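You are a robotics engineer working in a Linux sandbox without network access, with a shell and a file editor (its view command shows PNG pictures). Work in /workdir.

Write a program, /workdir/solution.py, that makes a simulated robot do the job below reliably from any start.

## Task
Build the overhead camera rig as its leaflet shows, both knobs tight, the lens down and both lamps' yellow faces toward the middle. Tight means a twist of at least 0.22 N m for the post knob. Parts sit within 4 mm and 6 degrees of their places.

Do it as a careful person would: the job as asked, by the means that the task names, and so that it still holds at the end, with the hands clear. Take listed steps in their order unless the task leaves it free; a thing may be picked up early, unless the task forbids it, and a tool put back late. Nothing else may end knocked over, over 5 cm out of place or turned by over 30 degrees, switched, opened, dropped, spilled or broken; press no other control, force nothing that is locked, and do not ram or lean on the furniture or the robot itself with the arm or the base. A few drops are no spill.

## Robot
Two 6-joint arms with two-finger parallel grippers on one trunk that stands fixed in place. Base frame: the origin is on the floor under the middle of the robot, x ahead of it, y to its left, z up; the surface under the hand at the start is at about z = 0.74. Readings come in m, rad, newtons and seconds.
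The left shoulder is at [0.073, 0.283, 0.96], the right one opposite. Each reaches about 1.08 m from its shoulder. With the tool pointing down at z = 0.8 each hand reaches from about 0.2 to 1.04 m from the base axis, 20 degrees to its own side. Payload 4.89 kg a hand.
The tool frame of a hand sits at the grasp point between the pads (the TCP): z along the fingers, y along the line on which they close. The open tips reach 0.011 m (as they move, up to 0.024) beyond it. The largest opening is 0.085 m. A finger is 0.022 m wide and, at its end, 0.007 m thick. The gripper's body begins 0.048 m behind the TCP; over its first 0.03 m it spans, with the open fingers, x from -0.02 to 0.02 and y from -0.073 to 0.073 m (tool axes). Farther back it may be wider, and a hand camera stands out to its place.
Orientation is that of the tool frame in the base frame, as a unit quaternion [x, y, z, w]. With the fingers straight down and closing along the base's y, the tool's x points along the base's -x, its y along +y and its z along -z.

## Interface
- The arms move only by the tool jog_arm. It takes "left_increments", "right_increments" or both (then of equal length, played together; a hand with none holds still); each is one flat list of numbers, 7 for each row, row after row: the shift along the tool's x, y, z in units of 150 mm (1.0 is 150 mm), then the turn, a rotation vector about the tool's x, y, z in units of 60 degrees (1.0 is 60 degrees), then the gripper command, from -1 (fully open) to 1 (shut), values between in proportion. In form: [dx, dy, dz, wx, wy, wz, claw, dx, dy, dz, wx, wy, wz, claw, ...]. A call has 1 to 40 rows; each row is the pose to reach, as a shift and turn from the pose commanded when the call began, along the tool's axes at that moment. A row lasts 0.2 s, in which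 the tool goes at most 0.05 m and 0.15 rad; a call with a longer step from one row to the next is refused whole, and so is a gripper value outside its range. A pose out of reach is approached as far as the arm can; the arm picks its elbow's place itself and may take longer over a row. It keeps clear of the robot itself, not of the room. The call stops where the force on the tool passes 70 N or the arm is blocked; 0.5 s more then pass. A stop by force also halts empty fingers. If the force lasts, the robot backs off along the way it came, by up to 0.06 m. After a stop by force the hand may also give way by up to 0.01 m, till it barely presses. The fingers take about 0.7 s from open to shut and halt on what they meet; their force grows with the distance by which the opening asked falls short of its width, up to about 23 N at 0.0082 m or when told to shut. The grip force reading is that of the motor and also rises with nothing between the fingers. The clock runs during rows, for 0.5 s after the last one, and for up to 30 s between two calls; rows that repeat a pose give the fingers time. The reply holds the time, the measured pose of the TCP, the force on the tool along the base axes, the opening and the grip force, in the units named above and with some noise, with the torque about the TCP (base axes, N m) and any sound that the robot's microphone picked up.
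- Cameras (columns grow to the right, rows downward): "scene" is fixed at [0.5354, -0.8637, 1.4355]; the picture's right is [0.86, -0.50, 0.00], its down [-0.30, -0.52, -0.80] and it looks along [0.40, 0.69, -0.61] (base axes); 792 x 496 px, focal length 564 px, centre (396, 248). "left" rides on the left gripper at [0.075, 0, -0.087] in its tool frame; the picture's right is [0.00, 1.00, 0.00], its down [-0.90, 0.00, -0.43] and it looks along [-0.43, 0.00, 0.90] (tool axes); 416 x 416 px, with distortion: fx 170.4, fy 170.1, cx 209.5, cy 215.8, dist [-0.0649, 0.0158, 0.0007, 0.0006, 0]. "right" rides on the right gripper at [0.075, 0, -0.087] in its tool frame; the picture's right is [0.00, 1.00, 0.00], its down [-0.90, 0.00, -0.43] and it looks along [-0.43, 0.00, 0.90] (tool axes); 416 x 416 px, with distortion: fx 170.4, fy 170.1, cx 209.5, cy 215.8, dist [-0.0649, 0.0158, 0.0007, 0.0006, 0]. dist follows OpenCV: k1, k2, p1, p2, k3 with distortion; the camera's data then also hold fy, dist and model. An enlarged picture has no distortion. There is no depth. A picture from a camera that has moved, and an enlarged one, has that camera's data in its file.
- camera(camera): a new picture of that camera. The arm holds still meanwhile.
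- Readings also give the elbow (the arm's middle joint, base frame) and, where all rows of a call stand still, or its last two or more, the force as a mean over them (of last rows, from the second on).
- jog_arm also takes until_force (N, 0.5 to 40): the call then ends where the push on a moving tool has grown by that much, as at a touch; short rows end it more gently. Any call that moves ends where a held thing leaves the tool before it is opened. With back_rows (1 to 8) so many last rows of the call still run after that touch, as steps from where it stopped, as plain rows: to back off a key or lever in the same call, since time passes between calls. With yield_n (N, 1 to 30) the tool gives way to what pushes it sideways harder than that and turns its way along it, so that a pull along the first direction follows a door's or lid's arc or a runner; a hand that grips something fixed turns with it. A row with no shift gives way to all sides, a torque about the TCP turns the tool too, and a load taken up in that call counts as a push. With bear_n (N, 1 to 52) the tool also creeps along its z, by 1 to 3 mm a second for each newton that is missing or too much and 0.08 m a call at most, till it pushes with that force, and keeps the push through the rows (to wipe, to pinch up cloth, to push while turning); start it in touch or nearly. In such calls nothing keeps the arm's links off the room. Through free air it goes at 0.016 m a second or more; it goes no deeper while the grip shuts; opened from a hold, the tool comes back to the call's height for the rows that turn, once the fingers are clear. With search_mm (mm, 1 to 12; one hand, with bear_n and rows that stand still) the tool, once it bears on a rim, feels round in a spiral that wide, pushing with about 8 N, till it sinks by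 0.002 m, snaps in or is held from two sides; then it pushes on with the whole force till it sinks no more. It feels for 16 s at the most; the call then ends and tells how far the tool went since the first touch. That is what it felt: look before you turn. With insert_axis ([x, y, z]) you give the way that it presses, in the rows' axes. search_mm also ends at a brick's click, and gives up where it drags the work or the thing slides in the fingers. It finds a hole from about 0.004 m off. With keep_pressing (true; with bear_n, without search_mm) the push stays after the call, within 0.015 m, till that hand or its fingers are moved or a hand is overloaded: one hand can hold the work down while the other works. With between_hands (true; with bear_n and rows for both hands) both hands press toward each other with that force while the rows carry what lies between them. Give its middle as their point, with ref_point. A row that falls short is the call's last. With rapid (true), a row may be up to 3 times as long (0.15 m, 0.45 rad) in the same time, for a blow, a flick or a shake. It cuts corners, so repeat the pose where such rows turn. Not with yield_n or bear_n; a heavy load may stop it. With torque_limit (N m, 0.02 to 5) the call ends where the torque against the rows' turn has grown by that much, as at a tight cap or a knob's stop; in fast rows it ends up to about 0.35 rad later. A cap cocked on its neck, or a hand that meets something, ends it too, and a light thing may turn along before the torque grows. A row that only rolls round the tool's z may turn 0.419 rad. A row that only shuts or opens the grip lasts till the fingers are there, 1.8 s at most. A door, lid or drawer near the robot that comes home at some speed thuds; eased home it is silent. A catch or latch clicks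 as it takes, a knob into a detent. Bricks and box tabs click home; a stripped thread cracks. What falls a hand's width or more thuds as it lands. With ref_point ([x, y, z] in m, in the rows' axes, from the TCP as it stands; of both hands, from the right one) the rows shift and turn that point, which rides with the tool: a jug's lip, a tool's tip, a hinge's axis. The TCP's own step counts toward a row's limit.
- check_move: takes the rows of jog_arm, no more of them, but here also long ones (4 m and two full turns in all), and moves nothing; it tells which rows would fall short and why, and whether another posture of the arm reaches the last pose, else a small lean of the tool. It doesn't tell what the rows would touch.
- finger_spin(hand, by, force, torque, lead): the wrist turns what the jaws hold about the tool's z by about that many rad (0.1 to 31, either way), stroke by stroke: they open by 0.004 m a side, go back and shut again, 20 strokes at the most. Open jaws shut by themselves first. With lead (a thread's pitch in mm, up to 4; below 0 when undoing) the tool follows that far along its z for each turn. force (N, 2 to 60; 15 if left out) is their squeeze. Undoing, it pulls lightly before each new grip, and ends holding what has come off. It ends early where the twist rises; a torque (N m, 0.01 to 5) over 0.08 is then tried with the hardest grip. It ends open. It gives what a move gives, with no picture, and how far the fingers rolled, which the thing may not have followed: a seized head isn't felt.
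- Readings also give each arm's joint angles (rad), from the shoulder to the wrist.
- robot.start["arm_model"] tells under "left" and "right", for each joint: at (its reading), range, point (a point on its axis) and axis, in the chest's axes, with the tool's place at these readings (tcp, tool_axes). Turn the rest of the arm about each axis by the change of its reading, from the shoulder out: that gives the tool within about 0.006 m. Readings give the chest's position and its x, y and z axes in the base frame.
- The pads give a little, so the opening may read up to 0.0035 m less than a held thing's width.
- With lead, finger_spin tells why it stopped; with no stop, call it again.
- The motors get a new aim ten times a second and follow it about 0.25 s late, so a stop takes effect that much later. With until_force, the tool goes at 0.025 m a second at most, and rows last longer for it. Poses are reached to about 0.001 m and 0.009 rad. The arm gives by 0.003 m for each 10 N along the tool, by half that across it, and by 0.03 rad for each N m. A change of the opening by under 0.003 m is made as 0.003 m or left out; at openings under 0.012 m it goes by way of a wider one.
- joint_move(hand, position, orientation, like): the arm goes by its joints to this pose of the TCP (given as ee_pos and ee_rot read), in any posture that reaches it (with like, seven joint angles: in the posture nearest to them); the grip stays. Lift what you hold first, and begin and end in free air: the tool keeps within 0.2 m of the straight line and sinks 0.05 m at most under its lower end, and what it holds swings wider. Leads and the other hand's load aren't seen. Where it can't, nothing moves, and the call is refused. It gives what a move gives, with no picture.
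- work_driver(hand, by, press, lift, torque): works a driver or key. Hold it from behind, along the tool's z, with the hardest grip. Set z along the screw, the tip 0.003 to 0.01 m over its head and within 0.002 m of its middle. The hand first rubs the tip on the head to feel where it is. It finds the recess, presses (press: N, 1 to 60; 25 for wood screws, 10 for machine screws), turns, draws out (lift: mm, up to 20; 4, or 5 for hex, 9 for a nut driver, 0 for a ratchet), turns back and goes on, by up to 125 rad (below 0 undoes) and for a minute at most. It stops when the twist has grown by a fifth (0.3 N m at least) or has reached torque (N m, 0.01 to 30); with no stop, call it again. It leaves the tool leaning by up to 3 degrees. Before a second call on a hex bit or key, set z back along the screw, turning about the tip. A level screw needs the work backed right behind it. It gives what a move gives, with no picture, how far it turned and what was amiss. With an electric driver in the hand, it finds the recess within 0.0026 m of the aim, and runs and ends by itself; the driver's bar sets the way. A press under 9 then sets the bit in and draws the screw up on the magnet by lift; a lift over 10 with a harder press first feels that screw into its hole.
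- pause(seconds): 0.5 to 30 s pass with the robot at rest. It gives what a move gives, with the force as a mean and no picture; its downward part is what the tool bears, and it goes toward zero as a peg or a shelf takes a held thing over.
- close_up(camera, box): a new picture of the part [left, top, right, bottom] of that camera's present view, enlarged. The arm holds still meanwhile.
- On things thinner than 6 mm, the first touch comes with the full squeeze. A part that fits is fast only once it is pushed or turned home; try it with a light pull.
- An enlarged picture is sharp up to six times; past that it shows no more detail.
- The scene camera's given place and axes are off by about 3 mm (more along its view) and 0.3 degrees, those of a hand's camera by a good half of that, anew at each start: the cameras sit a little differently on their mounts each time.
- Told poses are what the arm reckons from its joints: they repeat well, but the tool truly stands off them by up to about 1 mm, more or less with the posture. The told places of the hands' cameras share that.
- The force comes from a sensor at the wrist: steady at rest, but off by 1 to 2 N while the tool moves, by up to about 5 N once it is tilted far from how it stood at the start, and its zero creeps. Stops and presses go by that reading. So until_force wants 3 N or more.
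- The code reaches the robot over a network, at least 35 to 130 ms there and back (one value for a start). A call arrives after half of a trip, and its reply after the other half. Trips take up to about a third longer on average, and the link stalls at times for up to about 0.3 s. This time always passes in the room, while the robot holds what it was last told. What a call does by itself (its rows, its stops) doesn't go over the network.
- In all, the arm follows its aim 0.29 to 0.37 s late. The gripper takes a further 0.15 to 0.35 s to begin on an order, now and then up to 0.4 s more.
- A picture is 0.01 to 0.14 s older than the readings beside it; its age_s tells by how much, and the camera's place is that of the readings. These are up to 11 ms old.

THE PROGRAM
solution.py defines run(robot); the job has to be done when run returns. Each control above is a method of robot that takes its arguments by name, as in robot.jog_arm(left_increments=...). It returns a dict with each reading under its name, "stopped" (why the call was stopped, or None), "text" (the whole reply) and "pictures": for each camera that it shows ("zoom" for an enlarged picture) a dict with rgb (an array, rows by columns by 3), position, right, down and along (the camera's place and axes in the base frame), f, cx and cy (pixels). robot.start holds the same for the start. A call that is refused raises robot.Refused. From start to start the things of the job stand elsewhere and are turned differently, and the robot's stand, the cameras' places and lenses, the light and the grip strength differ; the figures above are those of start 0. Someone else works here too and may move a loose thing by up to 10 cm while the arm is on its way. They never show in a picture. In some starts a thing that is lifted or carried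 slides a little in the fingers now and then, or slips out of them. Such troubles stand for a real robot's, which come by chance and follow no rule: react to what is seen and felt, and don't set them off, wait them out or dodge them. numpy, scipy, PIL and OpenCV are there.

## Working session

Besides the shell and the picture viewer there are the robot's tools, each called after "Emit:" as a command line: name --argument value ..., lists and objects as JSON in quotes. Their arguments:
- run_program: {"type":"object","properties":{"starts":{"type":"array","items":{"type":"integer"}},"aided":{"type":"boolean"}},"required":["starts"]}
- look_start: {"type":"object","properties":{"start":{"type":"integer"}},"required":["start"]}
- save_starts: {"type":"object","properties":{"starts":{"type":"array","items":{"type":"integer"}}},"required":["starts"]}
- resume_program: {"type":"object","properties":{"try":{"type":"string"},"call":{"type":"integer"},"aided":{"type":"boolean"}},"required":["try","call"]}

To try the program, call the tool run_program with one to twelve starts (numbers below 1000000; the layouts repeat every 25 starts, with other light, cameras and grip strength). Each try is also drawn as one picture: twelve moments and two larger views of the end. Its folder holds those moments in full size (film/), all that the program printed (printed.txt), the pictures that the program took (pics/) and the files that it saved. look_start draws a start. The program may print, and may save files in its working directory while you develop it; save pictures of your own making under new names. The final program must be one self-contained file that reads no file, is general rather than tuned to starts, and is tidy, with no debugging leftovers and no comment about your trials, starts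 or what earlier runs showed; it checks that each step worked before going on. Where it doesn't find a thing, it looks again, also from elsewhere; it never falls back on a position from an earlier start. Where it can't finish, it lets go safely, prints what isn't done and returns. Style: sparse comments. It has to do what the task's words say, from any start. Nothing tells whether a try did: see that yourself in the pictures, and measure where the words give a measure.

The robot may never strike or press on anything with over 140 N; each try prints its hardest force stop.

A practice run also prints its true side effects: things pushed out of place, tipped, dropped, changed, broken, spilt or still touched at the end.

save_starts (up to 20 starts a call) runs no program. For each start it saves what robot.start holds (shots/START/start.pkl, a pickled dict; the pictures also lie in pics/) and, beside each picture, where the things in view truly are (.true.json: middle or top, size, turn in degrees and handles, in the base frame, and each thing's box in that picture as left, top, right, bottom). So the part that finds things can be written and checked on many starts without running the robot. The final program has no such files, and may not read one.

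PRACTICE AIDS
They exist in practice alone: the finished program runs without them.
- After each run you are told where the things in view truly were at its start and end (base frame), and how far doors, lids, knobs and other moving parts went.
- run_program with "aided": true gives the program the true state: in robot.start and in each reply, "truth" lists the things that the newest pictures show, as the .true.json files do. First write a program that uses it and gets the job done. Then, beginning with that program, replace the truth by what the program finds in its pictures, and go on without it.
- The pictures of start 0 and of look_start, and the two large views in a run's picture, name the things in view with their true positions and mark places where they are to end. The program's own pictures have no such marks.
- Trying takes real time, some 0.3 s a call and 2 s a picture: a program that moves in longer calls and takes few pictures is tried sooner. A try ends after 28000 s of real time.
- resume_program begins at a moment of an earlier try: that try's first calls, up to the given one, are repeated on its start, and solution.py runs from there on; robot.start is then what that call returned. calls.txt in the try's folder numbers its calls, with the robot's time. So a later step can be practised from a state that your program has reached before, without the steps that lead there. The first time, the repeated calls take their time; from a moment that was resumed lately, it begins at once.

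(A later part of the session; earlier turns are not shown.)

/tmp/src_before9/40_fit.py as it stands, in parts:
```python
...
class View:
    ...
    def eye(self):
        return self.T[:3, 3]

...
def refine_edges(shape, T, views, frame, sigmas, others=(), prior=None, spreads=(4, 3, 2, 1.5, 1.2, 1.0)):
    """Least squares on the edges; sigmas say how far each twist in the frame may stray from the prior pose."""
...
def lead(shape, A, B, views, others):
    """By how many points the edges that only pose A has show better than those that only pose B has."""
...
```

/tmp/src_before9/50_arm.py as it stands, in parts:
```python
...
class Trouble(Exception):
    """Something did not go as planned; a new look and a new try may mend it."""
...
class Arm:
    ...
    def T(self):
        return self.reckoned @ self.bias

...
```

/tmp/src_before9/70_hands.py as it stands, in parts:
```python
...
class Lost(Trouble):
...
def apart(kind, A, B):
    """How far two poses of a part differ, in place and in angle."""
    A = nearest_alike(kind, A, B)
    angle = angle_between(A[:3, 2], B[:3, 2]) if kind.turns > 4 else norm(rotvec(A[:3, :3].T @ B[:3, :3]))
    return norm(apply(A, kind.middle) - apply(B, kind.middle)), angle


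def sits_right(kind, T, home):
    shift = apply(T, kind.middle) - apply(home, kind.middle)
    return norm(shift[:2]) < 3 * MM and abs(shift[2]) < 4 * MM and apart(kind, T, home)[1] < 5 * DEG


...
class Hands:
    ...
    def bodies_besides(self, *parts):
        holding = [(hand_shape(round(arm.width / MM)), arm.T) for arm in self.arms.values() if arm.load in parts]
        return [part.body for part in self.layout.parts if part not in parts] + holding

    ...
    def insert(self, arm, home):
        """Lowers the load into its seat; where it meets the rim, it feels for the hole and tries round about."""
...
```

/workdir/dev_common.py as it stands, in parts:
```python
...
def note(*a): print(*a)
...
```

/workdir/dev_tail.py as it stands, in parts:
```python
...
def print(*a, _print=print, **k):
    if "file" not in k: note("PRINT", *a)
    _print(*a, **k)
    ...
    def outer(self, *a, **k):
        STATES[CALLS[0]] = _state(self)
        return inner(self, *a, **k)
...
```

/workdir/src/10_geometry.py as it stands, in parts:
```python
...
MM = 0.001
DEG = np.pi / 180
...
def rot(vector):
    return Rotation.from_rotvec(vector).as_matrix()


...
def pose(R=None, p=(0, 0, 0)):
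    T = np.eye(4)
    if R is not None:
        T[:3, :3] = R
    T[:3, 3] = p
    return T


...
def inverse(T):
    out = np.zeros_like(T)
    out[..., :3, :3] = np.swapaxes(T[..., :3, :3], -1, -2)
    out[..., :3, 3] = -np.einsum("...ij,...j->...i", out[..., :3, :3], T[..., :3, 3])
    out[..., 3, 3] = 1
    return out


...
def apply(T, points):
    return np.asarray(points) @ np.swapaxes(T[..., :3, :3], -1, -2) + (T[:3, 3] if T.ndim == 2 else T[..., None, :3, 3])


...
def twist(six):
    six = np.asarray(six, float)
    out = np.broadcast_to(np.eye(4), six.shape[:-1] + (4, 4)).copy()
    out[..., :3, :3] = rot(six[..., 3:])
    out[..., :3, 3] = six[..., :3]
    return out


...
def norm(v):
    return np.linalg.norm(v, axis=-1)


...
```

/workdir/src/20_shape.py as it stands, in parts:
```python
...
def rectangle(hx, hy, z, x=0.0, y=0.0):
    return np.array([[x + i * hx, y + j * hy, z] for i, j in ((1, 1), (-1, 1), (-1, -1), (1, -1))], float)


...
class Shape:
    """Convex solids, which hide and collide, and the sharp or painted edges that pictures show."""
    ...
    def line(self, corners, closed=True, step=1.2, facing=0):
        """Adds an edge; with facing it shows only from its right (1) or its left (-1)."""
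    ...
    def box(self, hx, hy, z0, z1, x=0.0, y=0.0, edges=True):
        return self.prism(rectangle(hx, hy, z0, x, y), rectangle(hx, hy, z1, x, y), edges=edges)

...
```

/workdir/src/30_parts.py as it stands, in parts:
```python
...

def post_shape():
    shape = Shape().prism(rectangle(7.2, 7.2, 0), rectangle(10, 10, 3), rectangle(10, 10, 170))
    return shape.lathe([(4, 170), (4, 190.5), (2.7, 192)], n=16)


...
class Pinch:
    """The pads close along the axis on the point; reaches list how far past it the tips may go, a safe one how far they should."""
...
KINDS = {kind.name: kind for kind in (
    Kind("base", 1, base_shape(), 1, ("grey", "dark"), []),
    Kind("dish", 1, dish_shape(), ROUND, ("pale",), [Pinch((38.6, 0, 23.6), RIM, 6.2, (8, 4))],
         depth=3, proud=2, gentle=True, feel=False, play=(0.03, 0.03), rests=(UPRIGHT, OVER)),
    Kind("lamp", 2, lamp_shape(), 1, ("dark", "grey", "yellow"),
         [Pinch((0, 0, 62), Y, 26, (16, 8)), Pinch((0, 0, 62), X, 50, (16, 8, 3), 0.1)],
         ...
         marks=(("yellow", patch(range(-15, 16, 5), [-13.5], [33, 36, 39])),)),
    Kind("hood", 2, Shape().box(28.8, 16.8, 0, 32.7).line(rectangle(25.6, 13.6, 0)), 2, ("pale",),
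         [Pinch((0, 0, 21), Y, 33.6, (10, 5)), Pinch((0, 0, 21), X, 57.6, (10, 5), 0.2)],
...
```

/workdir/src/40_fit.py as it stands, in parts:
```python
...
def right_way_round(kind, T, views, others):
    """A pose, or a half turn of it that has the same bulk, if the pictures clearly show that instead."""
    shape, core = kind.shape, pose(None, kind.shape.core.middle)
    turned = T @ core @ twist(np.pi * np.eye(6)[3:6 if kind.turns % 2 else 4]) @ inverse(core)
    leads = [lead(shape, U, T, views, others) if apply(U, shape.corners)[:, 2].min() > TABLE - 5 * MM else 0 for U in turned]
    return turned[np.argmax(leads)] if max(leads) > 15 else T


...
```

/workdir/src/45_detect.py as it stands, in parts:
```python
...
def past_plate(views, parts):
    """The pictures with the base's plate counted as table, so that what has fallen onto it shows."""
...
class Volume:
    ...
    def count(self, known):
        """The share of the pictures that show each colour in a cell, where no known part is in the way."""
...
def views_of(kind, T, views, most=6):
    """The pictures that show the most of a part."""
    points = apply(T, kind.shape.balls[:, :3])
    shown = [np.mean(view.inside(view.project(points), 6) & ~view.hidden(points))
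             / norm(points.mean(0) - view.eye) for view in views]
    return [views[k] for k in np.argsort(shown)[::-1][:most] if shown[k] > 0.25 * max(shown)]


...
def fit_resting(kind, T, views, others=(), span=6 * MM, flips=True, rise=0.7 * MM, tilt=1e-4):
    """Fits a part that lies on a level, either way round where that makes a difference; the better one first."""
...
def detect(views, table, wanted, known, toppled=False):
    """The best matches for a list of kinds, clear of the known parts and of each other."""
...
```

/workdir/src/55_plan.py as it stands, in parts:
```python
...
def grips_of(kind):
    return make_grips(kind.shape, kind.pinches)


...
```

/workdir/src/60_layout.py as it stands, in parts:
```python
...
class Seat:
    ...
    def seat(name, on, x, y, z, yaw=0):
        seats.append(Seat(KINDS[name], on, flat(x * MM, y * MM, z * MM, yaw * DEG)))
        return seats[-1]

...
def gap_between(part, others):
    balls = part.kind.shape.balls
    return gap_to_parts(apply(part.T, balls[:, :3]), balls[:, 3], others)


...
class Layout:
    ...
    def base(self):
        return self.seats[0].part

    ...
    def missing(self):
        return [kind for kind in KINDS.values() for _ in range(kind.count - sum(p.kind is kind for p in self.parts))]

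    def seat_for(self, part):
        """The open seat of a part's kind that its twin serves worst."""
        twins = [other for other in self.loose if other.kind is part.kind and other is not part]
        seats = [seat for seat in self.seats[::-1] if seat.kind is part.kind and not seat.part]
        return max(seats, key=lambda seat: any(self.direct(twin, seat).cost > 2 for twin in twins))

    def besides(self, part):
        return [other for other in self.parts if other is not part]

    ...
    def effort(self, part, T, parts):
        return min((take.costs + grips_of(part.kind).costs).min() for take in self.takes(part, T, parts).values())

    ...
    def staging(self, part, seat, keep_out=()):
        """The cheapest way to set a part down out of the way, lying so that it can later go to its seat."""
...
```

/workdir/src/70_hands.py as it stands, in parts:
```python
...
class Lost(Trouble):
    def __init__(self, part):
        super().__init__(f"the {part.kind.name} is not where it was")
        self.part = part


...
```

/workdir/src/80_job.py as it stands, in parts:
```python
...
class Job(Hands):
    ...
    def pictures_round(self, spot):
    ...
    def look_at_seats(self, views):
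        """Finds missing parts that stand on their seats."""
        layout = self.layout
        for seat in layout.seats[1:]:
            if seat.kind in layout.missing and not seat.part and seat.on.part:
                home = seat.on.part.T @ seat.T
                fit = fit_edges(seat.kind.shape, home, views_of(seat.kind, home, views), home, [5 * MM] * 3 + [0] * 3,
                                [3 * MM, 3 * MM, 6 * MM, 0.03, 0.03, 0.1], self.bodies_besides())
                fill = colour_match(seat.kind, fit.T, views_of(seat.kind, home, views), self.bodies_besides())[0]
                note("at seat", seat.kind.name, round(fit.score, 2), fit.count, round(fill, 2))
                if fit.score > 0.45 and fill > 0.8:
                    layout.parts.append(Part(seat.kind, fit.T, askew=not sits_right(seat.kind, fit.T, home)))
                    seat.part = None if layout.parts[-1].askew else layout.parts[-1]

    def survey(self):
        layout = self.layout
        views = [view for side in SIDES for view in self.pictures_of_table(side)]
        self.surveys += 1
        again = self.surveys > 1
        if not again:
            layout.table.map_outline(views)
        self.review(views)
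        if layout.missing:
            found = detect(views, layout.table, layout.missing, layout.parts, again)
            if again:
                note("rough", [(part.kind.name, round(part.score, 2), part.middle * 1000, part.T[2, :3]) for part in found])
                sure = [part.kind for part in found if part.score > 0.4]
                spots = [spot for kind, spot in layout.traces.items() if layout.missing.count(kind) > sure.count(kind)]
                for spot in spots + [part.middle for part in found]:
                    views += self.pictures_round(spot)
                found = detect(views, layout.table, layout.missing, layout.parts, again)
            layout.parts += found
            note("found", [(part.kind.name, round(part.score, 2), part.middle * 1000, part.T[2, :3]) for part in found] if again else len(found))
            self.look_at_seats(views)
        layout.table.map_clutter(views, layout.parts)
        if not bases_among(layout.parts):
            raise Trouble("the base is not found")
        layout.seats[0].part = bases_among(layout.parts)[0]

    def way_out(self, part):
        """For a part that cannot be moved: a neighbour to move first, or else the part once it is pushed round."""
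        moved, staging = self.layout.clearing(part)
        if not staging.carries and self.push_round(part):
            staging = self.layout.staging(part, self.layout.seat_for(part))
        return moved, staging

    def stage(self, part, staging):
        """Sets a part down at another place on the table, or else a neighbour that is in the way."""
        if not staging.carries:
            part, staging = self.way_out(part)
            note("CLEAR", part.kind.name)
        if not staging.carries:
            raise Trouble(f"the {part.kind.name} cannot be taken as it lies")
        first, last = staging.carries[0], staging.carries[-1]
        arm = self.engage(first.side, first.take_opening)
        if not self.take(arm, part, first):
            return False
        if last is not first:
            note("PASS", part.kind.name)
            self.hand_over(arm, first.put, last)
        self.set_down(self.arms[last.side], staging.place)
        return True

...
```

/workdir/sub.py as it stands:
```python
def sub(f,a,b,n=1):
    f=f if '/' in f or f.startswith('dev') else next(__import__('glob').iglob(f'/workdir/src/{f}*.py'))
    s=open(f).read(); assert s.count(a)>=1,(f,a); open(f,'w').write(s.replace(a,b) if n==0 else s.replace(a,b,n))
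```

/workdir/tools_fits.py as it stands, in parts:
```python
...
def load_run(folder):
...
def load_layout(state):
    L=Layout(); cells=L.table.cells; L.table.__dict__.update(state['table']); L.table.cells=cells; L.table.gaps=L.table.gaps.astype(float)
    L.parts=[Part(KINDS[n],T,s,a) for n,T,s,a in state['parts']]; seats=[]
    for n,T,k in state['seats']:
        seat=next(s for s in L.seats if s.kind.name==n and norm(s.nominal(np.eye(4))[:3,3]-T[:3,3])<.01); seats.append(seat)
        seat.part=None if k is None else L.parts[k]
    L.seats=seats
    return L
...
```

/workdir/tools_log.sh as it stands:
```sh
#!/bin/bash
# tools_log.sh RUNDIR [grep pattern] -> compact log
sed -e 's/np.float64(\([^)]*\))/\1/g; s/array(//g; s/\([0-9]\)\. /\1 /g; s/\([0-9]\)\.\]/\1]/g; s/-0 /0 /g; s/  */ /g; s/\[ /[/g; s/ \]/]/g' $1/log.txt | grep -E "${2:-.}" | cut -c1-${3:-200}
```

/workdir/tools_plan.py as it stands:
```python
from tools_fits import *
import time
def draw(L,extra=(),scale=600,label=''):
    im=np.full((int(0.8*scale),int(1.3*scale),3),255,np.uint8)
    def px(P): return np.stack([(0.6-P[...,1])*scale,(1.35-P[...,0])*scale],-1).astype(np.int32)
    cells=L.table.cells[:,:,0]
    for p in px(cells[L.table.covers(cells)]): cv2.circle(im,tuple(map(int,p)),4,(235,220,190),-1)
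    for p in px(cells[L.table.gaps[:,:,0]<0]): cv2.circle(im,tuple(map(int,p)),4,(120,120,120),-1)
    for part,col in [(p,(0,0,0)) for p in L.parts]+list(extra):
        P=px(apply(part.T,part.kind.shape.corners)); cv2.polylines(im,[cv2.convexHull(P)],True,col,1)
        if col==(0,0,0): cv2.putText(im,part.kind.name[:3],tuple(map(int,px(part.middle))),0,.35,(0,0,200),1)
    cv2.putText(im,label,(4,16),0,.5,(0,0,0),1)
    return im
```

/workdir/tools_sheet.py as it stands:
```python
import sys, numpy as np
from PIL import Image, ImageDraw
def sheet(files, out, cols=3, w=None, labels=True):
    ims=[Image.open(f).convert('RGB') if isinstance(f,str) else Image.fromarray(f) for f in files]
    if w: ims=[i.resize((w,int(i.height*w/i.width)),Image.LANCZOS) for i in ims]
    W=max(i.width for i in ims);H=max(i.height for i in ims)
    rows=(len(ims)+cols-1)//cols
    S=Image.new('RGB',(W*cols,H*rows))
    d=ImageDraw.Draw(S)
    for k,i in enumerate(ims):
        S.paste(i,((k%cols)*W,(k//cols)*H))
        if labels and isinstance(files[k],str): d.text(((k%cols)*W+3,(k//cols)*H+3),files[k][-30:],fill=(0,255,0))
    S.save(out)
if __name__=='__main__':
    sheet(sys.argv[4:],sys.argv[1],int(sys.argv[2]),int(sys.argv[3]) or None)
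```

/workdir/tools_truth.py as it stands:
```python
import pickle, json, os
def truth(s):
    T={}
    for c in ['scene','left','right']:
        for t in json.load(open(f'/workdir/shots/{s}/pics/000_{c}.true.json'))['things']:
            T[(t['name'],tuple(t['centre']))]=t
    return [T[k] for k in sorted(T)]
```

View /tmp/a.png

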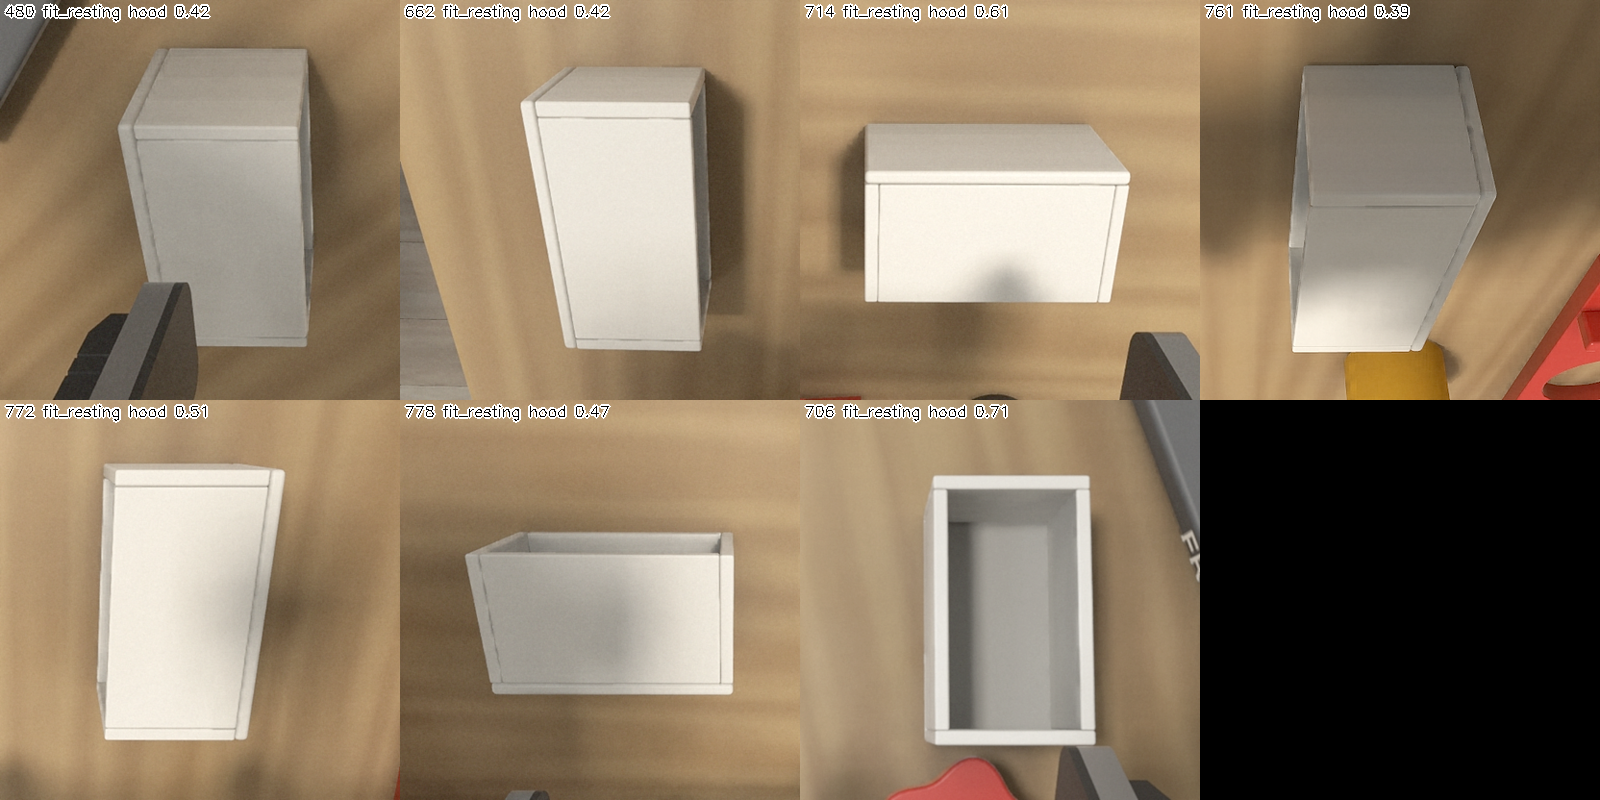

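```bash
cd /workdir && cat > /tmp/h.py <<'E'
import sys,time,os; sys.path.insert(0,'/workdir')
from tools_fits import *
K=KINDS['hood']
S=Shape().box(28.8,16.8,0,32.7).line(rectangle(25.6,13.6,0)).line(rectangle(28.8,16.8,29.5))
for x,y in itertools.product((-25.6,25.6),(-16.8,16.8)): S.line([[x,y,0],[x,y,29.5]],closed=False)
core=pose(None,K.shape.core.middle)
def leads(T,views,others):
    out=[]
    for a in (0.5,1,1.5):
        U=T@core@pose(rot(X*np.pi*a))@inverse(core); out.append(lead(S,U,T,views,others))
    return np.array(out)
for run in sorted(glob.glob('/workdir/runs/03[45]_start*'))[int(sys.argv[1])::2]:
    D=load_run(run); out=[]
    for e in D['fits']:
        if e['kind']=='hood' and e['why']=='fit_resting' and len(e['views'])==2:
            l=leads(e['fit'],[D['view'][n] for n in e['views']],e['bodies']); out.append(f"{e['call']}:{e['fit'][2,2]:.0f}:"+','.join(f'{v:.0f}' for v in l))
    L=load_layout(D['states'][min(k for k in D['states'] if k>10)]); vs=[D['view'][n] for n in D['surveys'][0]+D['surveys'][1]]
    sv=[leads(p.T,views_of(K,p.T,vs),[o.body for o in L.besides(p)]).max().round() for p in L.parts if p.kind is K]
    print(run[-8:],'survey',*sv,'|',*out[:9],flush=True)
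E
(python3 /tmp/h.py 0 > /tmp/h0 2>&1 & python3 /tmp/h.py 1 > /tmp/h1 2>&1; wait); cat /tmp/h0 /tmp/h1 | sort | cut -c1-250
```

```text
_start45 survey 16.0 -136.0 | 279:1:-93,-124,-105 315:1:-88,-50,-95
_start46 survey -131.0 -161.0 | 302:1:-79,-57,-82 337:1:-62,-38,-54
_start73 survey -21.0 -119.0 | 254:1:-65,-51,-90 290:1:-49,-40,-63
_start74 survey -108.0 -88.0 | 263:1:-59,-37,-66 300:1:-71,-12,-59
_start77 survey -135.0 -95.0 | 312:1:-87,-55,-79 351:1:-71,-34,-65
_start78 survey -93.0 -124.0 | 275:1:-98,-67,-78 309:1:-84,-49,-83
_start79 survey -138.0 -79.0 | 300:1:-60,-7,-60 337:1:-123,-165,-126
_start97 survey 20.0 -82.0 | 195:1:-66,-50,-86 233:1:-81,-57,-90
start100 survey -89.0 -107.0 | 307:1:-50,9,-64 340:1:-61,-12,-77
start101 survey -171.0 -80.0 | 252:1:-63,-36,-66 285:1:-80,-36,-76
start200 survey -114.0 -129.0 | 306:1:-63,-24,-78 340:1:-29,-78,-30 405:1:-71,-62,-93
start201 survey -161.0 -59.0 | 459:1:-67,-53,-70 498:1:-82,-74,-85
start202 survey -116.0 -91.0 | 403:1:-85,-59,-80 480:1:-28,52,34 662:1:3,68,45 714:-1:78,-41,-57 761:1:54,61,-25 772:1:57,88,-20 778:-1:-95,-62,54 819:1:-15,52,45 830:1:-14,102,38
start203 survey -146.0 -104.0 |
start204 survey -74.0 -43.0 | 627:1:-59,-12,-62 706:-1:-24,-81,-31 748:1:-88,-114,-79 759:1:-79,-27,-56 795:1:-116,-139,-141
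start205 survey -112.0 -64.0 | 196:1:-76,-52,-93 230:1:-41,38,-42
start206 survey -36.0 -149.0 | 433:1:-70,-46,-75 469:1:-56,-62,-90
start207 survey -36.0 -90.0 | 435:1:-72,-59,-81 468:1:-86,-63,-95
start208 survey 7.0 -148.0 | 223:1:-95,-121,-104 255:1:-71,-45,-75
start209 survey -169.0 -122.0 | 361:1:-73,-28,-71 438:-0:-42,-80,-7 438:-0:-13,-11,-27 445:-0:-24,-52,-13 445:-0:-22,-25,-39 451:-0:-39,-79,-14 451:-0:-3,22,-12 458:-0:-40,-58,-3 458:-0:-25,-10,-30
```

```bash
cd /workdir && python3 - <<'E'
s=open('/tmp/h.py').read()
s=s.replace('''    out=[]
    for a in (0.5,1,1.5):
        U=T@core@pose(rot(X*np.pi*a))@inverse(core); out.append(lead(S,U,T,views,others))
    return np.array(out)''','''    out=[]
    for a in (0,0.5,1,1.5):
        U=T@core@pose(rot(X*np.pi*a))@inverse(core); f=refine_edges(S,U,views,U@core,[MM]*3+[0.01]*3,others,spreads=(2,1.5,1.2,1.2)); out.append(f.score*100)
    return np.array(out[1:])-out[0]''')
open('/tmp/h.py','w').write(s)
E
(python3 /tmp/h.py 0 > /tmp/h0 2>&1 & python3 /tmp/h.py 1 > /tmp/h1 2>&1; wait); cat /tmp/h0 /tmp/h1 | sort | cut -c1-250
```

```text
_start45 survey -8.0 -12.0 | 279:1:-44,-25,-50 315:1:-27,-15,-26
_start46 survey -13.0 -14.0 | 302:1:-29,-13,-27 337:1:-24,-12,-28
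_start73 survey -11.0 -13.0 | 254:1:-20,-10,-18 290:1:-19,-11,-21
_start74 survey -12.0 -14.0 | 263:1:-25,-13,-24 300:1:-25,-11,-23
_start77 survey -15.0 -12.0 | 312:1:-27,-13,-29 351:1:-23,-13,-21
_start78 survey -17.0 -12.0 | 275:1:-35,-14,-35 309:1:-31,-16,-31
_start79 survey -15.0 -12.0 | 300:1:-21,-10,-21 337:1:-52,-33,-55
_start97 survey -9.0 -12.0 | 195:1:-19,-10,-21 233:1:-30,-13,-28
start100 survey -14.0 -19.0 | 307:1:-21,-7,-20 340:1:-25,-11,-26
start101 survey -23.0 -15.0 | 252:1:-26,-9,-26 285:1:-29,-15,-27
start200 survey -18.0 -14.0 | 306:1:-24,-12,-25 340:1:-1,-1,-1 405:1:-22,-13,-25
start201 survey -23.0 -12.0 | 459:1:-22,-11,-23 498:1:-31,-19,-30
start202 survey -15.0 -12.0 | 403:1:-35,-14,-34 480:1:8,3,19 662:1:16,3,24 714:-1:27,5,-3 761:1:16,3,5 772:1:25,3,15 778:-1:9,5,11 819:1:5,3,17 830:1:12,6,24
start203 survey -18.0 -12.0 |
start204 survey -8.0 -4.0 | 627:1:-18,-10,-19 706:-1:-22,4,-22 748:1:-18,-21,-23 759:1:-29,-12,-23 795:1:-40,-29,-49
start205 survey -12.0 -16.0 | 196:1:-20,-11,-21 230:1:-16,-3,-14
start206 survey -10.0 -11.0 | 433:1:-18,-9,-18 469:1:-21,-13,-28
start207 survey -12.0 -12.0 | 435:1:-31,-13,-31 468:1:-20,-16,-20
start208 survey -12.0 -13.0 | 223:1:-46,-21,-45 255:1:-25,-15,-30
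start209 survey -13.0 -8.0 | 361:1:-25,-13,-23 438:-0:-21,-0,-20 438:-0:-11,-5,-15 445:-0:-17,2,-17 445:-0:-12,-7,-12 451:-0:-17,1,-19 451:-0:-18,-1,-20 458:-0:-18,3,-17 458:-0:-10,-3,-12
```

```bash
cd /workdir && python3 - <<'E'
s=open('/tmp/h.py').read()
s=s.replace("out.append(f.score*100)","out.append((f.score-0.3)*f.count)")
open('/tmp/h.py','w').write(s)
E
(python3 /tmp/h.py 0 > /tmp/h0 2>&1 & python3 /tmp/h.py 1 > /tmp/h1 2>&1; wait); cat /tmp/h0 /tmp/h1 | sort | cut -c1-250
```

```text
_start45 survey 2.0 -159.0 | 279:1:-317,-141,-364 315:1:-189,-51,-185
_start46 survey -177.0 -256.0 | 302:1:-248,-60,-232 337:1:-166,-34,-203
_start73 survey -59.0 -125.0 | 254:1:-162,-46,-149 290:1:-134,-41,-149
_start74 survey -132.0 -125.0 | 263:1:-188,-52,-174 300:1:-173,-16,-152
_start77 survey -177.0 -96.0 | 312:1:-232,-57,-247 351:1:-161,-39,-138
_start78 survey -149.0 -162.0 | 275:1:-306,-70,-302 309:1:-225,-56,-224
_start79 survey -200.0 -123.0 | 300:1:-143,-11,-141 337:1:-343,-173,-363
_start97 survey -46.0 -138.0 | 195:1:-154,-46,-174 233:1:-253,-58,-240
start100 survey -141.0 -206.0 | 307:1:-141,9,-140 340:1:-174,-11,-176
start101 survey -264.0 -165.0 | 252:1:-229,-37,-223 285:1:-198,-40,-183
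start200 survey -209.0 -219.0 | 306:1:-163,-24,-176 340:1:-28,-77,-29 405:1:-166,-62,-198
start201 survey -258.0 -122.0 | 459:1:-192,-56,-199 498:1:-218,-75,-211
start202 survey -161.0 -103.0 | 403:1:-303,-60,-293 480:1:85,63,190 662:1:160,68,234 714:-1:169,-25,-32 761:1:177,62,61 772:1:226,92,148 778:-1:-9,-41,110 819:1:62,70,186 830:1:120,124,219
start203 survey -246.0 -134.0 |
start204 survey -40.0 -9.0 | 627:1:-115,-17,-125 706:-1:-182,-74,-184 748:1:-158,-120,-148 759:1:-201,-24,-151 795:1:-262,-146,-350
start205 survey -145.0 -103.0 | 196:1:-163,-50,-175 230:1:-106,36,-90
start206 survey -76.0 -160.0 | 433:1:-149,-45,-155 469:1:-159,-65,-222
start207 survey -91.0 -156.0 | 435:1:-266,-65,-263 468:1:-103,-56,-149
start208 survey -43.0 -212.0 | 223:1:-336,-113,-329 255:1:-171,-45,-214
start209 survey -198.0 -100.0 | 361:1:-170,-30,-153 438:-0:-190,-52,-182 438:-0:-69,-6,-92 445:-0:-142,-35,-144 445:-0:-64,-20,-64 451:-0:-153,-57,-175 451:-0:-112,54,-119 458:-0:-153,-41,-153 458:-0:-55,11,-65
```

```bash
cd /workdir && ./tools_log.sh runs/035_start209 . 170 | awk -F'[][]' '$2>=498 && $2<=580' | head -24; ./tools_log.sh runs/035_start201 . 170 | awk -F'[][]' '$2>=929' | tail -12; grep -nE "^ *(57[3-7]) " runs/035_start209/calls.txt | cut -c1-260; head -3 runs/035_start209/calls.txt | cut -c1-200
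```

```text
[498] loose hood [0.28, 0.28] [0.7 -2.4 0.5 4.2 -11 -54.4]
[498] CLEAR hood
[505] loose hood [0.38, 0.3] [2.6 2 -1.8 -10 20.6 -49.3]
[505] PRINT Trouble: the hand has no room where it is to go
[551] base seen 0.48 [0.6 0.2 -0.1 0 0 9.4]
[551] dish seen 0.52 [0 -0.1 1.1]
[551] STAGE hood 2.6869
[557] loose hood [0.31, 0.24] [0.2 0.1 0.2 6.4 -4.8 2.8]
[559] last 0.78 197
[563] grip right 0.0335 0.0336 [0.1 0 -0.4 0 -2.3 0]
[565] load [0.62, 0.7, 0.7] [0.1 -0.1 0 -0.2 -0.1 0.1] 0.0335
[568] load SUNK [0.61, 0.89, 0.9] [0.1 0 -0.6 2.9 14.9 3.2] 0.0335
[570] load [0.87, 0.9, 0.86] [0 0 0 0 0 0] 0.0335
[572] load [0.84, 0.84, 0.85] [0 0 0 0 0 0] 0.0335
[573] set down 0.0007 [5.2 1.4 -3]
[577] PRINT Trouble: the right arm did not arrive (None)
[936] MOUNT post 1.48 1 lean [30, 60] t 1654.5
[943] fixed base 0.6 660 [-0.8 -0.8 -1.7 -7.7 -0.6 -1.9] [0 0.1 0.1]
[947] loose post [0.49, 0.44] [0.2 -0.1 -0.3 0 0 2.2]
[949] last 0.86 366
[955] grip left 0.02 0.02 [0.4 0.6 -0.7 -0.8 -3.1 0.3]
[957] load [0.87, 0.89, 0.91] [0 0 0 0 0.3 0.2] 0.02
[958] PRINT Trouble: the left arm did not arrive (None)
[960] load SLID [0.36, 0.49, 0.58] [-4.4 -0.3 -6.1 -5.8 -161.7 -0.8] 0.02
[961] STOP jog_arm stopped in row 25 (left hand): the held thing left the tool; the commanded pose is now the measured one
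[961] aside failed the post has left the fingers
[965] PRINT Not done: post, post, bar, knob, knob, cradle, camera, microphone, windscreen
[965] cpu 1092.7449 rss 343
573:573 987.2 s jog_arm
574:574 988.5 s jog_arm
575:575 989.6 s jog_arm
576:576 991.8 s jog_arm
577:577 994.7 s jog_arm
1 3.5 s jog_arm
2 4.5 s jog_arm
3 5.6 s jog_arm
```

```bash
cd /workdir && python3 - <<'E'
from sub import sub
sub('30','''def post_shape():''','''def hood_shape(seams=False):
    shape = Shape().box(28.8, 16.8, 0, 32.7).line(rectangle(25.6, 13.6, 0))
    if seams:
        shape.line(rectangle(28.8, 16.8, 29.5))
        for corner in rectangle(25.6, 16.8, 0):
            shape.line([corner, corner + Z * 29.5], closed=False)
    return shape


def post_shape():''')
sub('30','Shape().box(28.8, 16.8, 0, 32.7).line(rectangle(25.6, 13.6, 0)), 2,','hood_shape(), 2,')
sub('40','''    """A pose, or a half turn of it that has the same bulk, if the pictures clearly show that instead."""
    shape, core = kind.shape, pose(None, kind.shape.core.middle)
''','''    """A pose, or a turn of it that has the same bulk, if the pictures clearly show that instead."""
    shape, core = kind.shape, pose(None, kind.shape.core.middle)
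    if kind.name == "hood":
        turned = [T, *T @ core @ twist(np.outer((1, 2, 3), np.eye(6)[3] * np.pi / 2)) @ inverse(core)]
        fits = [refine_edges(hood_shape(seams=True), U, views, U @ core, [MM] * 3 + [0.01] * 3, others, spreads=(2, 1.5, 1.2, 1.2))
                for U in turned]
        return turned[np.argmax([(fit.score - 0.3) * fit.count + 50 * (fit is fits[0]) for fit in fits])]
''')
sub('70','''    def __init__(self, part):
        super().__init__(f"the {part.kind.name} is not where it was")
''','''    """A part has to be looked for anew."""

    def __init__(self, part, why="is not where it was"):
        super().__init__(f"the {part.kind.name} {why}")
''')
sub('80','''            raise Trouble(f"the {part.kind.name} cannot be taken as it lies")''','''            raise Lost(part, "cannot be taken as it lies")''')
sub('80','''                if fit.score > 0.45 and fill > 0.8:''','''                if fit.score > 0.42 and fill > (0.25 if seat.kind.name == "post" else 0.8):''')
sub('80','''        if layout.missing:
            found = detect(views, layout.table, layout.missing, layout.parts, again)
            if again:
                note("rough", [(part.kind.name, round(part.score, 2), part.middle * 1000, part.T[2, :3]) for part in found])
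                sure = [part.kind for part in found if part.score > 0.4]
                spots = [spot for kind, spot in layout.traces.items() if layout.missing.count(kind) > sure.count(kind)]
                for spot in spots + [part.middle for part in found]:
                    views += self.pictures_round(spot)
                found = detect(views, layout.table, layout.missing, layout.parts, again)
            layout.parts += found
            note("found", [(part.kind.name, round(part.score, 2), part.middle * 1000, part.T[2, :3]) for part in found] if again else len(found))
            self.look_at_seats(views)
''','''        self.look_at_seats(views)
        if layout.missing and again:
            found = detect(views, layout.table, layout.missing, layout.parts, again)
            note("rough", [(part.kind.name, round(part.score, 2), part.middle * 1000, part.T[2, :3]) for part in found])
            sure = [part.kind for part in found if part.score > 0.4]
            spots = [spot for kind, spot in layout.traces.items() if layout.missing.count(kind) > sure.count(kind)]
            for spot in spots + [part.middle for part in found]:
                views += self.pictures_round(spot)
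            self.look_at_seats(views)
        if layout.missing:
            found = detect(views, layout.table, layout.missing, layout.parts, again)
            note("found", [(part.kind.name, round(part.score, 2), part.middle * 1000, part.T[2, :3]) for part in found] if again else len(found))
            layout.parts += found
''')
E
cat > /tmp/s3.py <<'E'
import sys,time,os; sys.path.insert(0,'/workdir')
from tools_fits import *
import dev_common as C
class J(Job):
    def __init__(s,L): s.layout=L; s.arms={}
for run in sorted(glob.glob('/workdir/runs/03[345]_start*'))[int(sys.argv[1])::2]:
    D=load_run(run)
    for a in range(2,min(len(D['surveys'])-1,14),2):
        c=max(k for k in D['states'] if k<=D['surveys'][a][0]); L=load_layout(D['states'][c])
        vs=[D['view'][n] for n in D['surveys'][a][:16]+D['surveys'][a+1][:16]]
        out=[]; C.note=lambda *a: out.append(' '.join(map(str,a[1:])))
        if L.base is None: continue
        n=len(L.parts); J(L).look_at_seats(vs)
        dish=L.seats[1].part; d=''
        if dish is not None:
            others=[p.body for p in L.besides(dish)]
            best=past_plate(views_of(dish.kind,dish.T,vs),L.rig)
            seen=fit_resting(dish.kind,dish.T,best,others,6*MM,False,3*MM,0.1)[0]
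            b=fit_resting(L.base.kind,L.base.T,views_of(L.base.kind,L.base.T,vs),[p.body for p in L.besides(L.base)],flips=False)[0]
            home=b.T@L.seats[1].T
            d=f"dish {seen.score:.2f} {(seen.middle-dish.middle)*1000} rel {(seen.middle-apply(home,dish.kind.middle))*1000} {apart(dish.kind,seen.T,home)[1]/DEG:.1f}"
        print(run[-8:],c,d,out,['FOUND askew=%s'%p.askew for p in L.parts[n:]],flush=True)
E
(timeout 560 python3 /tmp/s3.py 0 > /tmp/h0 2>&1 & timeout 560 python3 /tmp/s3.py 1 > /tmp/h1 2>&1; wait); cat /tmp/h0 /tmp/h1 | sed 's/  */ /g' | cut -c1-170
```

```text
_start39 207 [] []
_start62 57 ['bar 0.15 2495 0.09'] []
_start62 449 dish 0.57 [ 0.71 0.62 -0.71] rel [ 0.7 -0.6 1.1] 0.8 ['post 0.13 1969 0.0', 'post 0.09 2145 0.13'] []
start100 466 dish 0.20 [-1.64 -8.36 1.71] rel [ -1.41 -10.12 3.11] 7.6 ['bar 0.16 2951 0.01'] []
start100 518 dish 0.18 [-1.7 -8.92 1.64] rel [-1.45 -9.01 3.57] 8.3 ['bar 0.19 2504 0.05'] []
start100 570 dish 0.19 [-1.85 -9.22 2.82] rel [ -1.81 -10. 4.26] 8.1 ['bar 0.14 2560 0.08'] []
start100 622 dish 0.21 [-1.23 -8.5 1.45] rel [ -1.43 -10.37 3.17] 7.8 ['bar 0.16 2934 0.01'] []
start100 674 dish 0.19 [-1.78 -8.92 1.65] rel [-1.35 -9.14 3.73] 7.8 ['bar 0.19 2510 0.05'] []
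start100 726 dish 0.19 [-2.11 -9. 3. ] rel [-2.04 -9.87 4.36] 7.6 ['bar 0.14 2591 0.08'] []
_start45 437 dish 0.61 [ 1.39 1. -0.56] rel [ 0.67 -0.03 1.21] 1.8 ['bar 0.16 3004 0.01'] []
_start45 583 dish 0.58 [ 0.6 1.29 -1.81] rel [ 1.59 2.98 -2.62] 1.9 ['bar 0.16 2500 0.05'] []
_start77 158 ['dish 0.19 4002 0.0'] []
_start79 409 dish 0.57 [ 0.69 0.37 -1.17] rel [ 1.75 -1.57 -1.66] 0.2 [] []
_start79 668 dish 0.67 [-0.65 0.88 0.39] rel [-0.19 0.01 0.7 ] 0.6 ['camera 0.26 2344 0.24'] []
_start79 746 dish 0.64 [-0.02 0.69 -0.2 ] rel [ 0.03 -0.13 0.68] 0.5 ['camera 0.27 1827 0.26'] []
_start79 800 dish 0.57 [ 0.43 0.56 -1.02] rel [ 1.45 -1.6 -1.39] 1.0 [] []
_start79 846 dish 0.70 [-0.5 0.85 0.46] rel [-0.07 0.02 0.63] 0.5 [] []
_start79 892 dish 0.63 [ 0.13 0.6 -0.27] rel [ 0.05 -0.19 0.79] 0.5 [] []
start200 340 dish 0.65 [ 0.69 1.3 -1.41] rel [-0.17 -0.99 1.03] 1.7 ['hood 0.29 1817 0.0'] []
start200 458 dish 0.62 [ 1.2 0.85 -1.59] rel [-0.03 0.47 0.86] 0.6 ['post 0.13 2055 0.01', 'post 0.14 1634 0.01'] []
start200 607 dish 0.57 [ 0.06 1.05 -2.4 ] rel [-0.78 -0.5 -0.78] 2.2 ['bar 0.11 2493 0.13'] []
start200 659 dish 0.63 [-0.56 1.01 -1.41] rel [-1.13 -1.46 0.2 ] 2.1 [] []
start200 705 dish 0.61 [-0.14 0.49 -1.55] rel [-1.23 0.21 0.4 ] 0.6 [] []
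start200 751 dish 0.56 [ 0.2 1.08 -2.33] rel [-0.64 -0.4 -1.01] 2.4 [] []
start202 194 dish 0.59 [1.57 0.24 0.24] rel [1.03 0.39 0.95] 0.7 ['lamp 0.14 2118 0.0', 'lamp 0.13 2069 0.0'] []
start202 274 dish 0.71 [ 1.55 -0.02 0.37] rel [1.74 0.32 0.81] 0.6 [] []
start202 419 dish 0.67 [ 1.65 -0.01 0.24] rel [1.83 0.24 0.43] 0.8 ['hood 0.34 1613 0.03', 'hood 0.28 1783 0.02'] []
start202 662 dish 0.57 [1.58 0.47 0.27] rel [0.97 0.53 1.11] 1.3 [] []
start202 943 dish 0.70 [ 1.47 -0.1 0.61] rel [1.77 0.51 0.9 ] 0.6 [] []
start202 1217 dish 0.68 [1.65 0.04 0.41] rel [1.77 0.31 0.43] 0.7 [] []
start204 134 [] []
start204 232 ['post 0.16 2212 0.0', 'post 0.15 2242 0.08'] []
start204 373 dish 0.57 [-0.07 0.2 1.93] rel [0.38 1.42 1.64] 0.5 ['lamp 0.15 2120 0.0', 'lamp 0.12 2531 0.02'] []
start204 427 dish 0.47 [-0.26 0.18 0.55] rel [0.67 1.16 0.72] 1.5 ['lamp 0.13 2041 0.0', 'lamp 0.12 2197 0.0'] []
start204 507 dish 0.63 [-0.17 -0.15 2.09] rel [0.6 0.58 1.71] 0.8 [] []
start204 644 dish 0.58 [-0.24 0.48 2.07] rel [-0.32 1.54 1.55] 0.4 ['hood 0.35 1728 0.01', 'hood 0.31 1669 0.0'] []
start206 89 [] []
start206 198 ['dish 0.66 4078 0.97'] ['FOUND askew=True']
start206 277 [] []
start206 597 dish 0.62 [-0.22 0.97 0.81] rel [ 0.05 -0.99 0.96] 1.6 ['bar 0.15 3018 0.03'] []
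start206 795 dish 0.64 [ 0.75 0.27 -0.47] rel [ 1.09 -0.28 0.11] 1.3 ['cradle 0.61 2100 0.85'] ['FOUND askew=False']
start206 853 dish 0.59 [ 0.64 0.5 -0.77] rel [ 0.96 -1.4 -0.21] 2.2 [] []
start208 438 dish 0.69 [ 0.01 -0.45 0.02] rel [0.67 0.08 0.73] 0.2 ['bar 0.15 2966 0.02'] []
start208 632 dish 0.69 [-0.43 -0.42 -0.67] rel [ 0.68 -0.31 0.69] 0.9 ['cradle 0.42 2333 0.01'] []
start208 747 dish 0.63 [ 2.7 -3.11 2.08] rel [ 3.33 -2.82 3.26] 6.0 ['camera 0.27 2010 0.18'] []
_start38 484 dish 0.60 [-0.44 0.79 0.71] rel [-0.04 0.08 1.31] 1.6 ['knob 0.13 791 0.03'] []
_start38 756 dish 0.68 [-0.6 0.16 0.42] rel [-0.12 0.56 1.3 ] 0.7 ['windscreen 0.2 407 0.02'] []
_start38 808 dish 0.63 [-0.27 0.44 0.36] rel [-0.9 1.43 1.32] 0.6 ['windscreen 0.15 382 0.03'] []
_start38 860 dish 0.59 [-0.63 0.67 0.83] rel [0.02 0.06 1.36] 1.7 ['windscreen 0.15 738 0.04'] []
_start38 912 dish 0.67 [-0.62 -0. 0.38] rel [-0.06 0.71 1.36] 0.7 ['windscreen 0.16 409 0.05'] []
_start38 964 dish 0.63 [-0.25 0.39 0.28] rel [-1.01 1.26 1.36] 0.6 ['windscreen 0.16 382 0.03'] []
_start42 66 ['bar 0.15 2845 0.0'] []
_start44 101 ['bar 0.16 3647 0.01'] []
_start44 473 dish 0.65 [ 1.65 -0.37 2.07] rel [-0.99 -0.62 1.74] 0.6 ['post 0.11 1781 0.03'] []
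start101 375 dish 0.60 [-0.43 1.69 -0.41] rel [1.62 0.43 0.48] 0.5 [] []
_start46 69 ['bar 0.14 2870 0.0'] []
_start46 416 dish 0.66 [-0.07 0.06 1.65] rel [0.01 0.26 0.75] 0.2 ['post 0.12 1935 0.06'] []
_start46 520 dish 0.62 [-0.47 0.01 1.25] rel [-0.29 0.33 1.17] 0.2 ['post 0.1 2028 0.07'] []
_start78 353 dish 0.66 [0.09 0.13 0.18] rel [1.09 0.77 1.2 ] 0.4 ['post 0.15 1702 0.0', 'post 0.14 1912 0.02'] []
_start78 409 dish 0.67 [0.43 0.38 0.34] rel [1.23 0.8 0.82] 0.7 ['post 0.11 1943 0.03', 'post 0.11 1984 0.05'] []
_start78 501 dish 0.67 [0.82 0.87 0.24] rel [0.74 0.87 0.89] 0.7 ['post 0.1 2439 0.04'] []
_start78 557 dish 0.64 [0.01 0.23 0.22] rel [0.93 0.69 1.03] 0.3 ['post 0.14 1918 0.03'] []
_start78 613 dish 0.67 [0.47 0.38 0.17] rel [1.31 0.8 0.52] 1.2 ['post 0.11 1970 0.04'] []
_start97 280 dish 0.70 [-0.33 0.36 -1.59] rel [1.06 1.18 0.55] 0.2 ['post 0.09 2645 0.02', 'post 0.13 2661 0.04'] []
_start97 392 dish 0.70 [ 0.29 0.67 -0.49] rel [1.28 1.46 0.93] 0.4 ['post 0.1 1946 0.08'] []
start201 146 [] []
start201 262 ['dish 0.19 4049 0.0'] []
start201 552 dish 0.66 [-0.09 1.02 -0.62] rel [1.02 1.23 0.74] 0.7 ['post 0.53 2526 0.39'] ['FOUND askew=False']
start201 617 dish 0.67 [-0.38 1.08 -0.98] rel [0.85 1.31 0.74] 0.3 ['post 0.63 2653 0.37'] ['FOUND askew=False']
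start201 667 dish 0.69 [0.03 1. 0.08] rel [0.74 0.73 1.4 ] 0.8 [] []
start201 716 dish 0.65 [-0.15 1.06 -0.59] rel [1.04 1.22 0.83] 0.7 ['post 0.54 2522 0.37'] ['FOUND askew=False']
start203 199 dish 0.67 [0.21 1.64 1.31] rel [0.14 1.45 1.46] 0.4 ['lamp 0.22 2265 0.44', 'lamp 0.13 2400 0.0'] []
start203 251 dish 0.64 [ 1.21 0.44 -0.31] rel [0.29 1.92 0.92] 0.7 [] []
start203 297 dish 0.65 [ 1.07 1.08 -0.07] rel [0.36 1.67 0.72] 0.6 [] []
start203 343 dish 0.69 [0.11 1.85 1.43] rel [-0.01 1.59 1.38] 0.6 [] []
start203 389 dish 0.66 [ 1.48 0.38 -0.61] rel [0.54 1.97 0.73] 0.6 [] []
start205 350 dish 0.59 [-2.3 -0.02 1.16] rel [-0.79 0.84 1.73] 0.2 ['bar 0.53 3108 0.87'] ['FOUND askew=False']
start205 429 dish 0.67 [-1.25 -0.44 1.26] rel [1.09 0.03 0.18] 0.5 [] []
start205 673 dish 0.62 [-1.68 -0.33 1.7 ] rel [-0.03 0.37 1.43] 1.7 ['camera 0.23 1898 0.02'] []
start205 818 dish 0.60 [-2.31 0.08 1.35] rel [-0.69 1.09 1.88] 0.2 ['windscreen 0.24 441 0.06'] []
start207 197 ['dish 0.17 3539 0.45'] []
start207 275 [] []
start207 536 dish 0.56 [ 1.18 -0.39 0.71] rel [0.7 0.45 1.19] 1.3 ['post 0.1 1896 0.04'] []
start207 840 dish 0.61 [ 0.28 -0.07 -0.18] rel [-0.59 0.05 0.22] 1.1 ['microphone 0.67 1001 0.92'] ['FOUND askew=False']
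start207 918 dish 0.64 [ 0.56 -0.68 0.26] rel [0.38 0.63 1.17] 1.1 ['windscreen 0.15 449 0.1'] []
start207 1105 dish 0.60 [ 0.77 -0.46 0.28] rel [0.26 0.21 0.84] 1.4 [] []
start209 193 ['dish 0.15 3645 0.03'] []
start209 378 dish 0.48 [-0.51 -0.2 1.29] rel [-0.11 0.02 1.79] 1.5 ['hood 0.33 1575 0.0', 'hood 0.27 1485 0.0'] []
start209 505 dish 0.53 [ 0.25 -0.16 0.71] rel [ 0.54 -0.15 1.4 ] 2.2 [] []
start209 577 dish 0.56 [-0.09 -0.63 -1.05] rel [-0.02 -1.28 -1.03] 0.5 [] []
start209 799 dish 0.55 [-0.63 -0.02 1.09] rel [-0.37 0.12 1.53] 1.3 ['bar 0.1 2447 0.05'] []
start209 915 dish 0.53 [ 0.24 -0.25 0.45] rel [ 0.66 -0.29 1.29] 2.2 [] []
```

```bash
cd /workdir && python3 - <<'E'
from sub import sub
sub('80','''            seen = fit_resting(part.kind, part.T, best, self.bodies_besides(part), flips=False)[0]
''','''            leeway = (3 * MM, 0.1) if part is ring.part else ()
            seen = fit_resting(part.kind, part.T, best, self.bodies_besides(part), 6 * MM, False, *leeway)[0]
''')
sub('80','if seen.score < 0.25 or norm((seen.middle - part.middle)[:2]) > 3.5 * MM:','if seen.score < 0.25 or not sits_right(part.kind, seen.T, part.T):')
E
cat > /tmp/s4.py <<'E'
import sys,time,os; sys.path.insert(0,'/workdir')
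from tools_plan import *
import dev_common as C
def test(run,call,name,extra):
    D=pickle.load(open(f'/workdir/runs/{run}/fits.pkl','rb')); L=load_layout(D['states'][call])
    K=KINDS[name]; part=[p for p in L.loose if p.kind is K]; part=min(part,key=lambda p:norm(p.middle-L.base.middle))
    print(run,name,part.middle*1000,part.T[:3,:3].T.ravel(),'gap',gap_between(part,L.besides(part))*1000)
    old=K.pinches
    for p in extra:
        K.pinches=[p]; grips_of.cache_clear()
        try: print('  ',p.point,p.axis,p.width,round(L.effort(part,part.T,L.besides(part)),2))
        except Exception as e: print('  ',p.point,'err',e)
    K.pinches=old+extra; grips_of.cache_clear(); t=time.time(); s=L.staging(part,L.seat_for(part)); print('  staging',s.cost,len(s.carries),round(time.time()-t))
    K.pinches=old; grips_of.cache_clear()
test('035_start203',251,'lamp',[Pinch((0,0,z),X,50,(16,8,3)) for z in (30,45,74)]+[Pinch((0,0,9),a,25.6,(8,3)) for a in (X,Y)]+[Pinch((0,0,41),Z,82,(8,3))])
test('035_start200',659,'bar',[Pinch((x,0,5),Y,50,(4.6,0.5,-3.5)) for x in (-130,-90,-50,50,90,130)]+[Pinch((x,y,5),Z,10,(6,0)) for x in (-130,-90,-38,38,125) for y in (-12,12)])
test('035_start209',432,'hood',[Pinch((0,0,z),Y,33.6,(10,5,0)) for z in (10,)]+[Pinch((x,0,16),Y,33.6,(10,5,0)) for x in (-18,18)]+[Pinch((0,0,16.3),Z,32.7,(10,5,0,-8))])
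E
python3 /tmp/s4.py 2>&1 | cut -c1-200 | tail -50
```

```text
035_start203 lamp [ 868.79 -140.2   764.93] [ 0.07  1.   -0.    0.    0.    1.    1.   -0.07 -0.  ] gap 0.32349376124076246
   (0, 0, 30) [1. 0. 0.] 50 inf
   (0, 0, 45) [1. 0. 0.] 50 inf
   (0, 0, 74) [1. 0. 0.] 50 0.45
   (0, 0, 9) [1. 0. 0.] 25.6 inf
   (0, 0, 9) [0. 1. 0.] 25.6 inf
   (0, 0, 41) [0. 0. 1.] 82 0.24
  staging 1.6499399047375958 2 4
035_start200 bar [ 876.05 -147.53  777.65] [-0.73 -0.68  0.    0.38 -0.4   0.83 -0.57  0.61  0.55] gap -0.8793872193979387
   (-130, 0, 5) [0. 1. 0.] 50 inf
   (-90, 0, 5) [0. 1. 0.] 50 inf
   (-50, 0, 5) [0. 1. 0.] 50 inf
   (50, 0, 5) [0. 1. 0.] 50 inf
   (90, 0, 5) [0. 1. 0.] 50 inf
   (130, 0, 5) [0. 1. 0.] 50 inf
   (-130, -12, 5) [0. 0. 1.] 10 inf
   (-130, 12, 5) [0. 0. 1.] 10 inf
   (-90, -12, 5) [0. 0. 1.] 10 inf
   (-90, 12, 5) [0. 0. 1.] 10 inf
   (-38, -12, 5) [0. 0. 1.] 10 inf
   (-38, 12, 5) [0. 0. 1.] 10 inf
   (38, -12, 5) [0. 0. 1.] 10 inf
   (38, 12, 5) [0. 0. 1.] 10 inf
   (125, -12, 5) [0. 0. 1.] 10 0.63
   (125, 12, 5) [0. 0. 1.] 10 0.25
  staging inf 0 2
035_start209 hood [ 799.97 -116.74  779.74] [-0.   -0.   -1.   -0.11  0.99  0.    0.99  0.11 -0.  ] gap -1.749308364559759
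   (0, 0, 10) [0. 1. 0.] 33.6 0.91
   (-18, 0, 16) [0. 1. 0.] 33.6 0.6
   (18, 0, 16) [0. 1. 0.] 33.6 0.6
   (0, 0, 16.3) [0. 0. 1.] 32.7 0.73
  staging 1.8877876888158205 2 5
```

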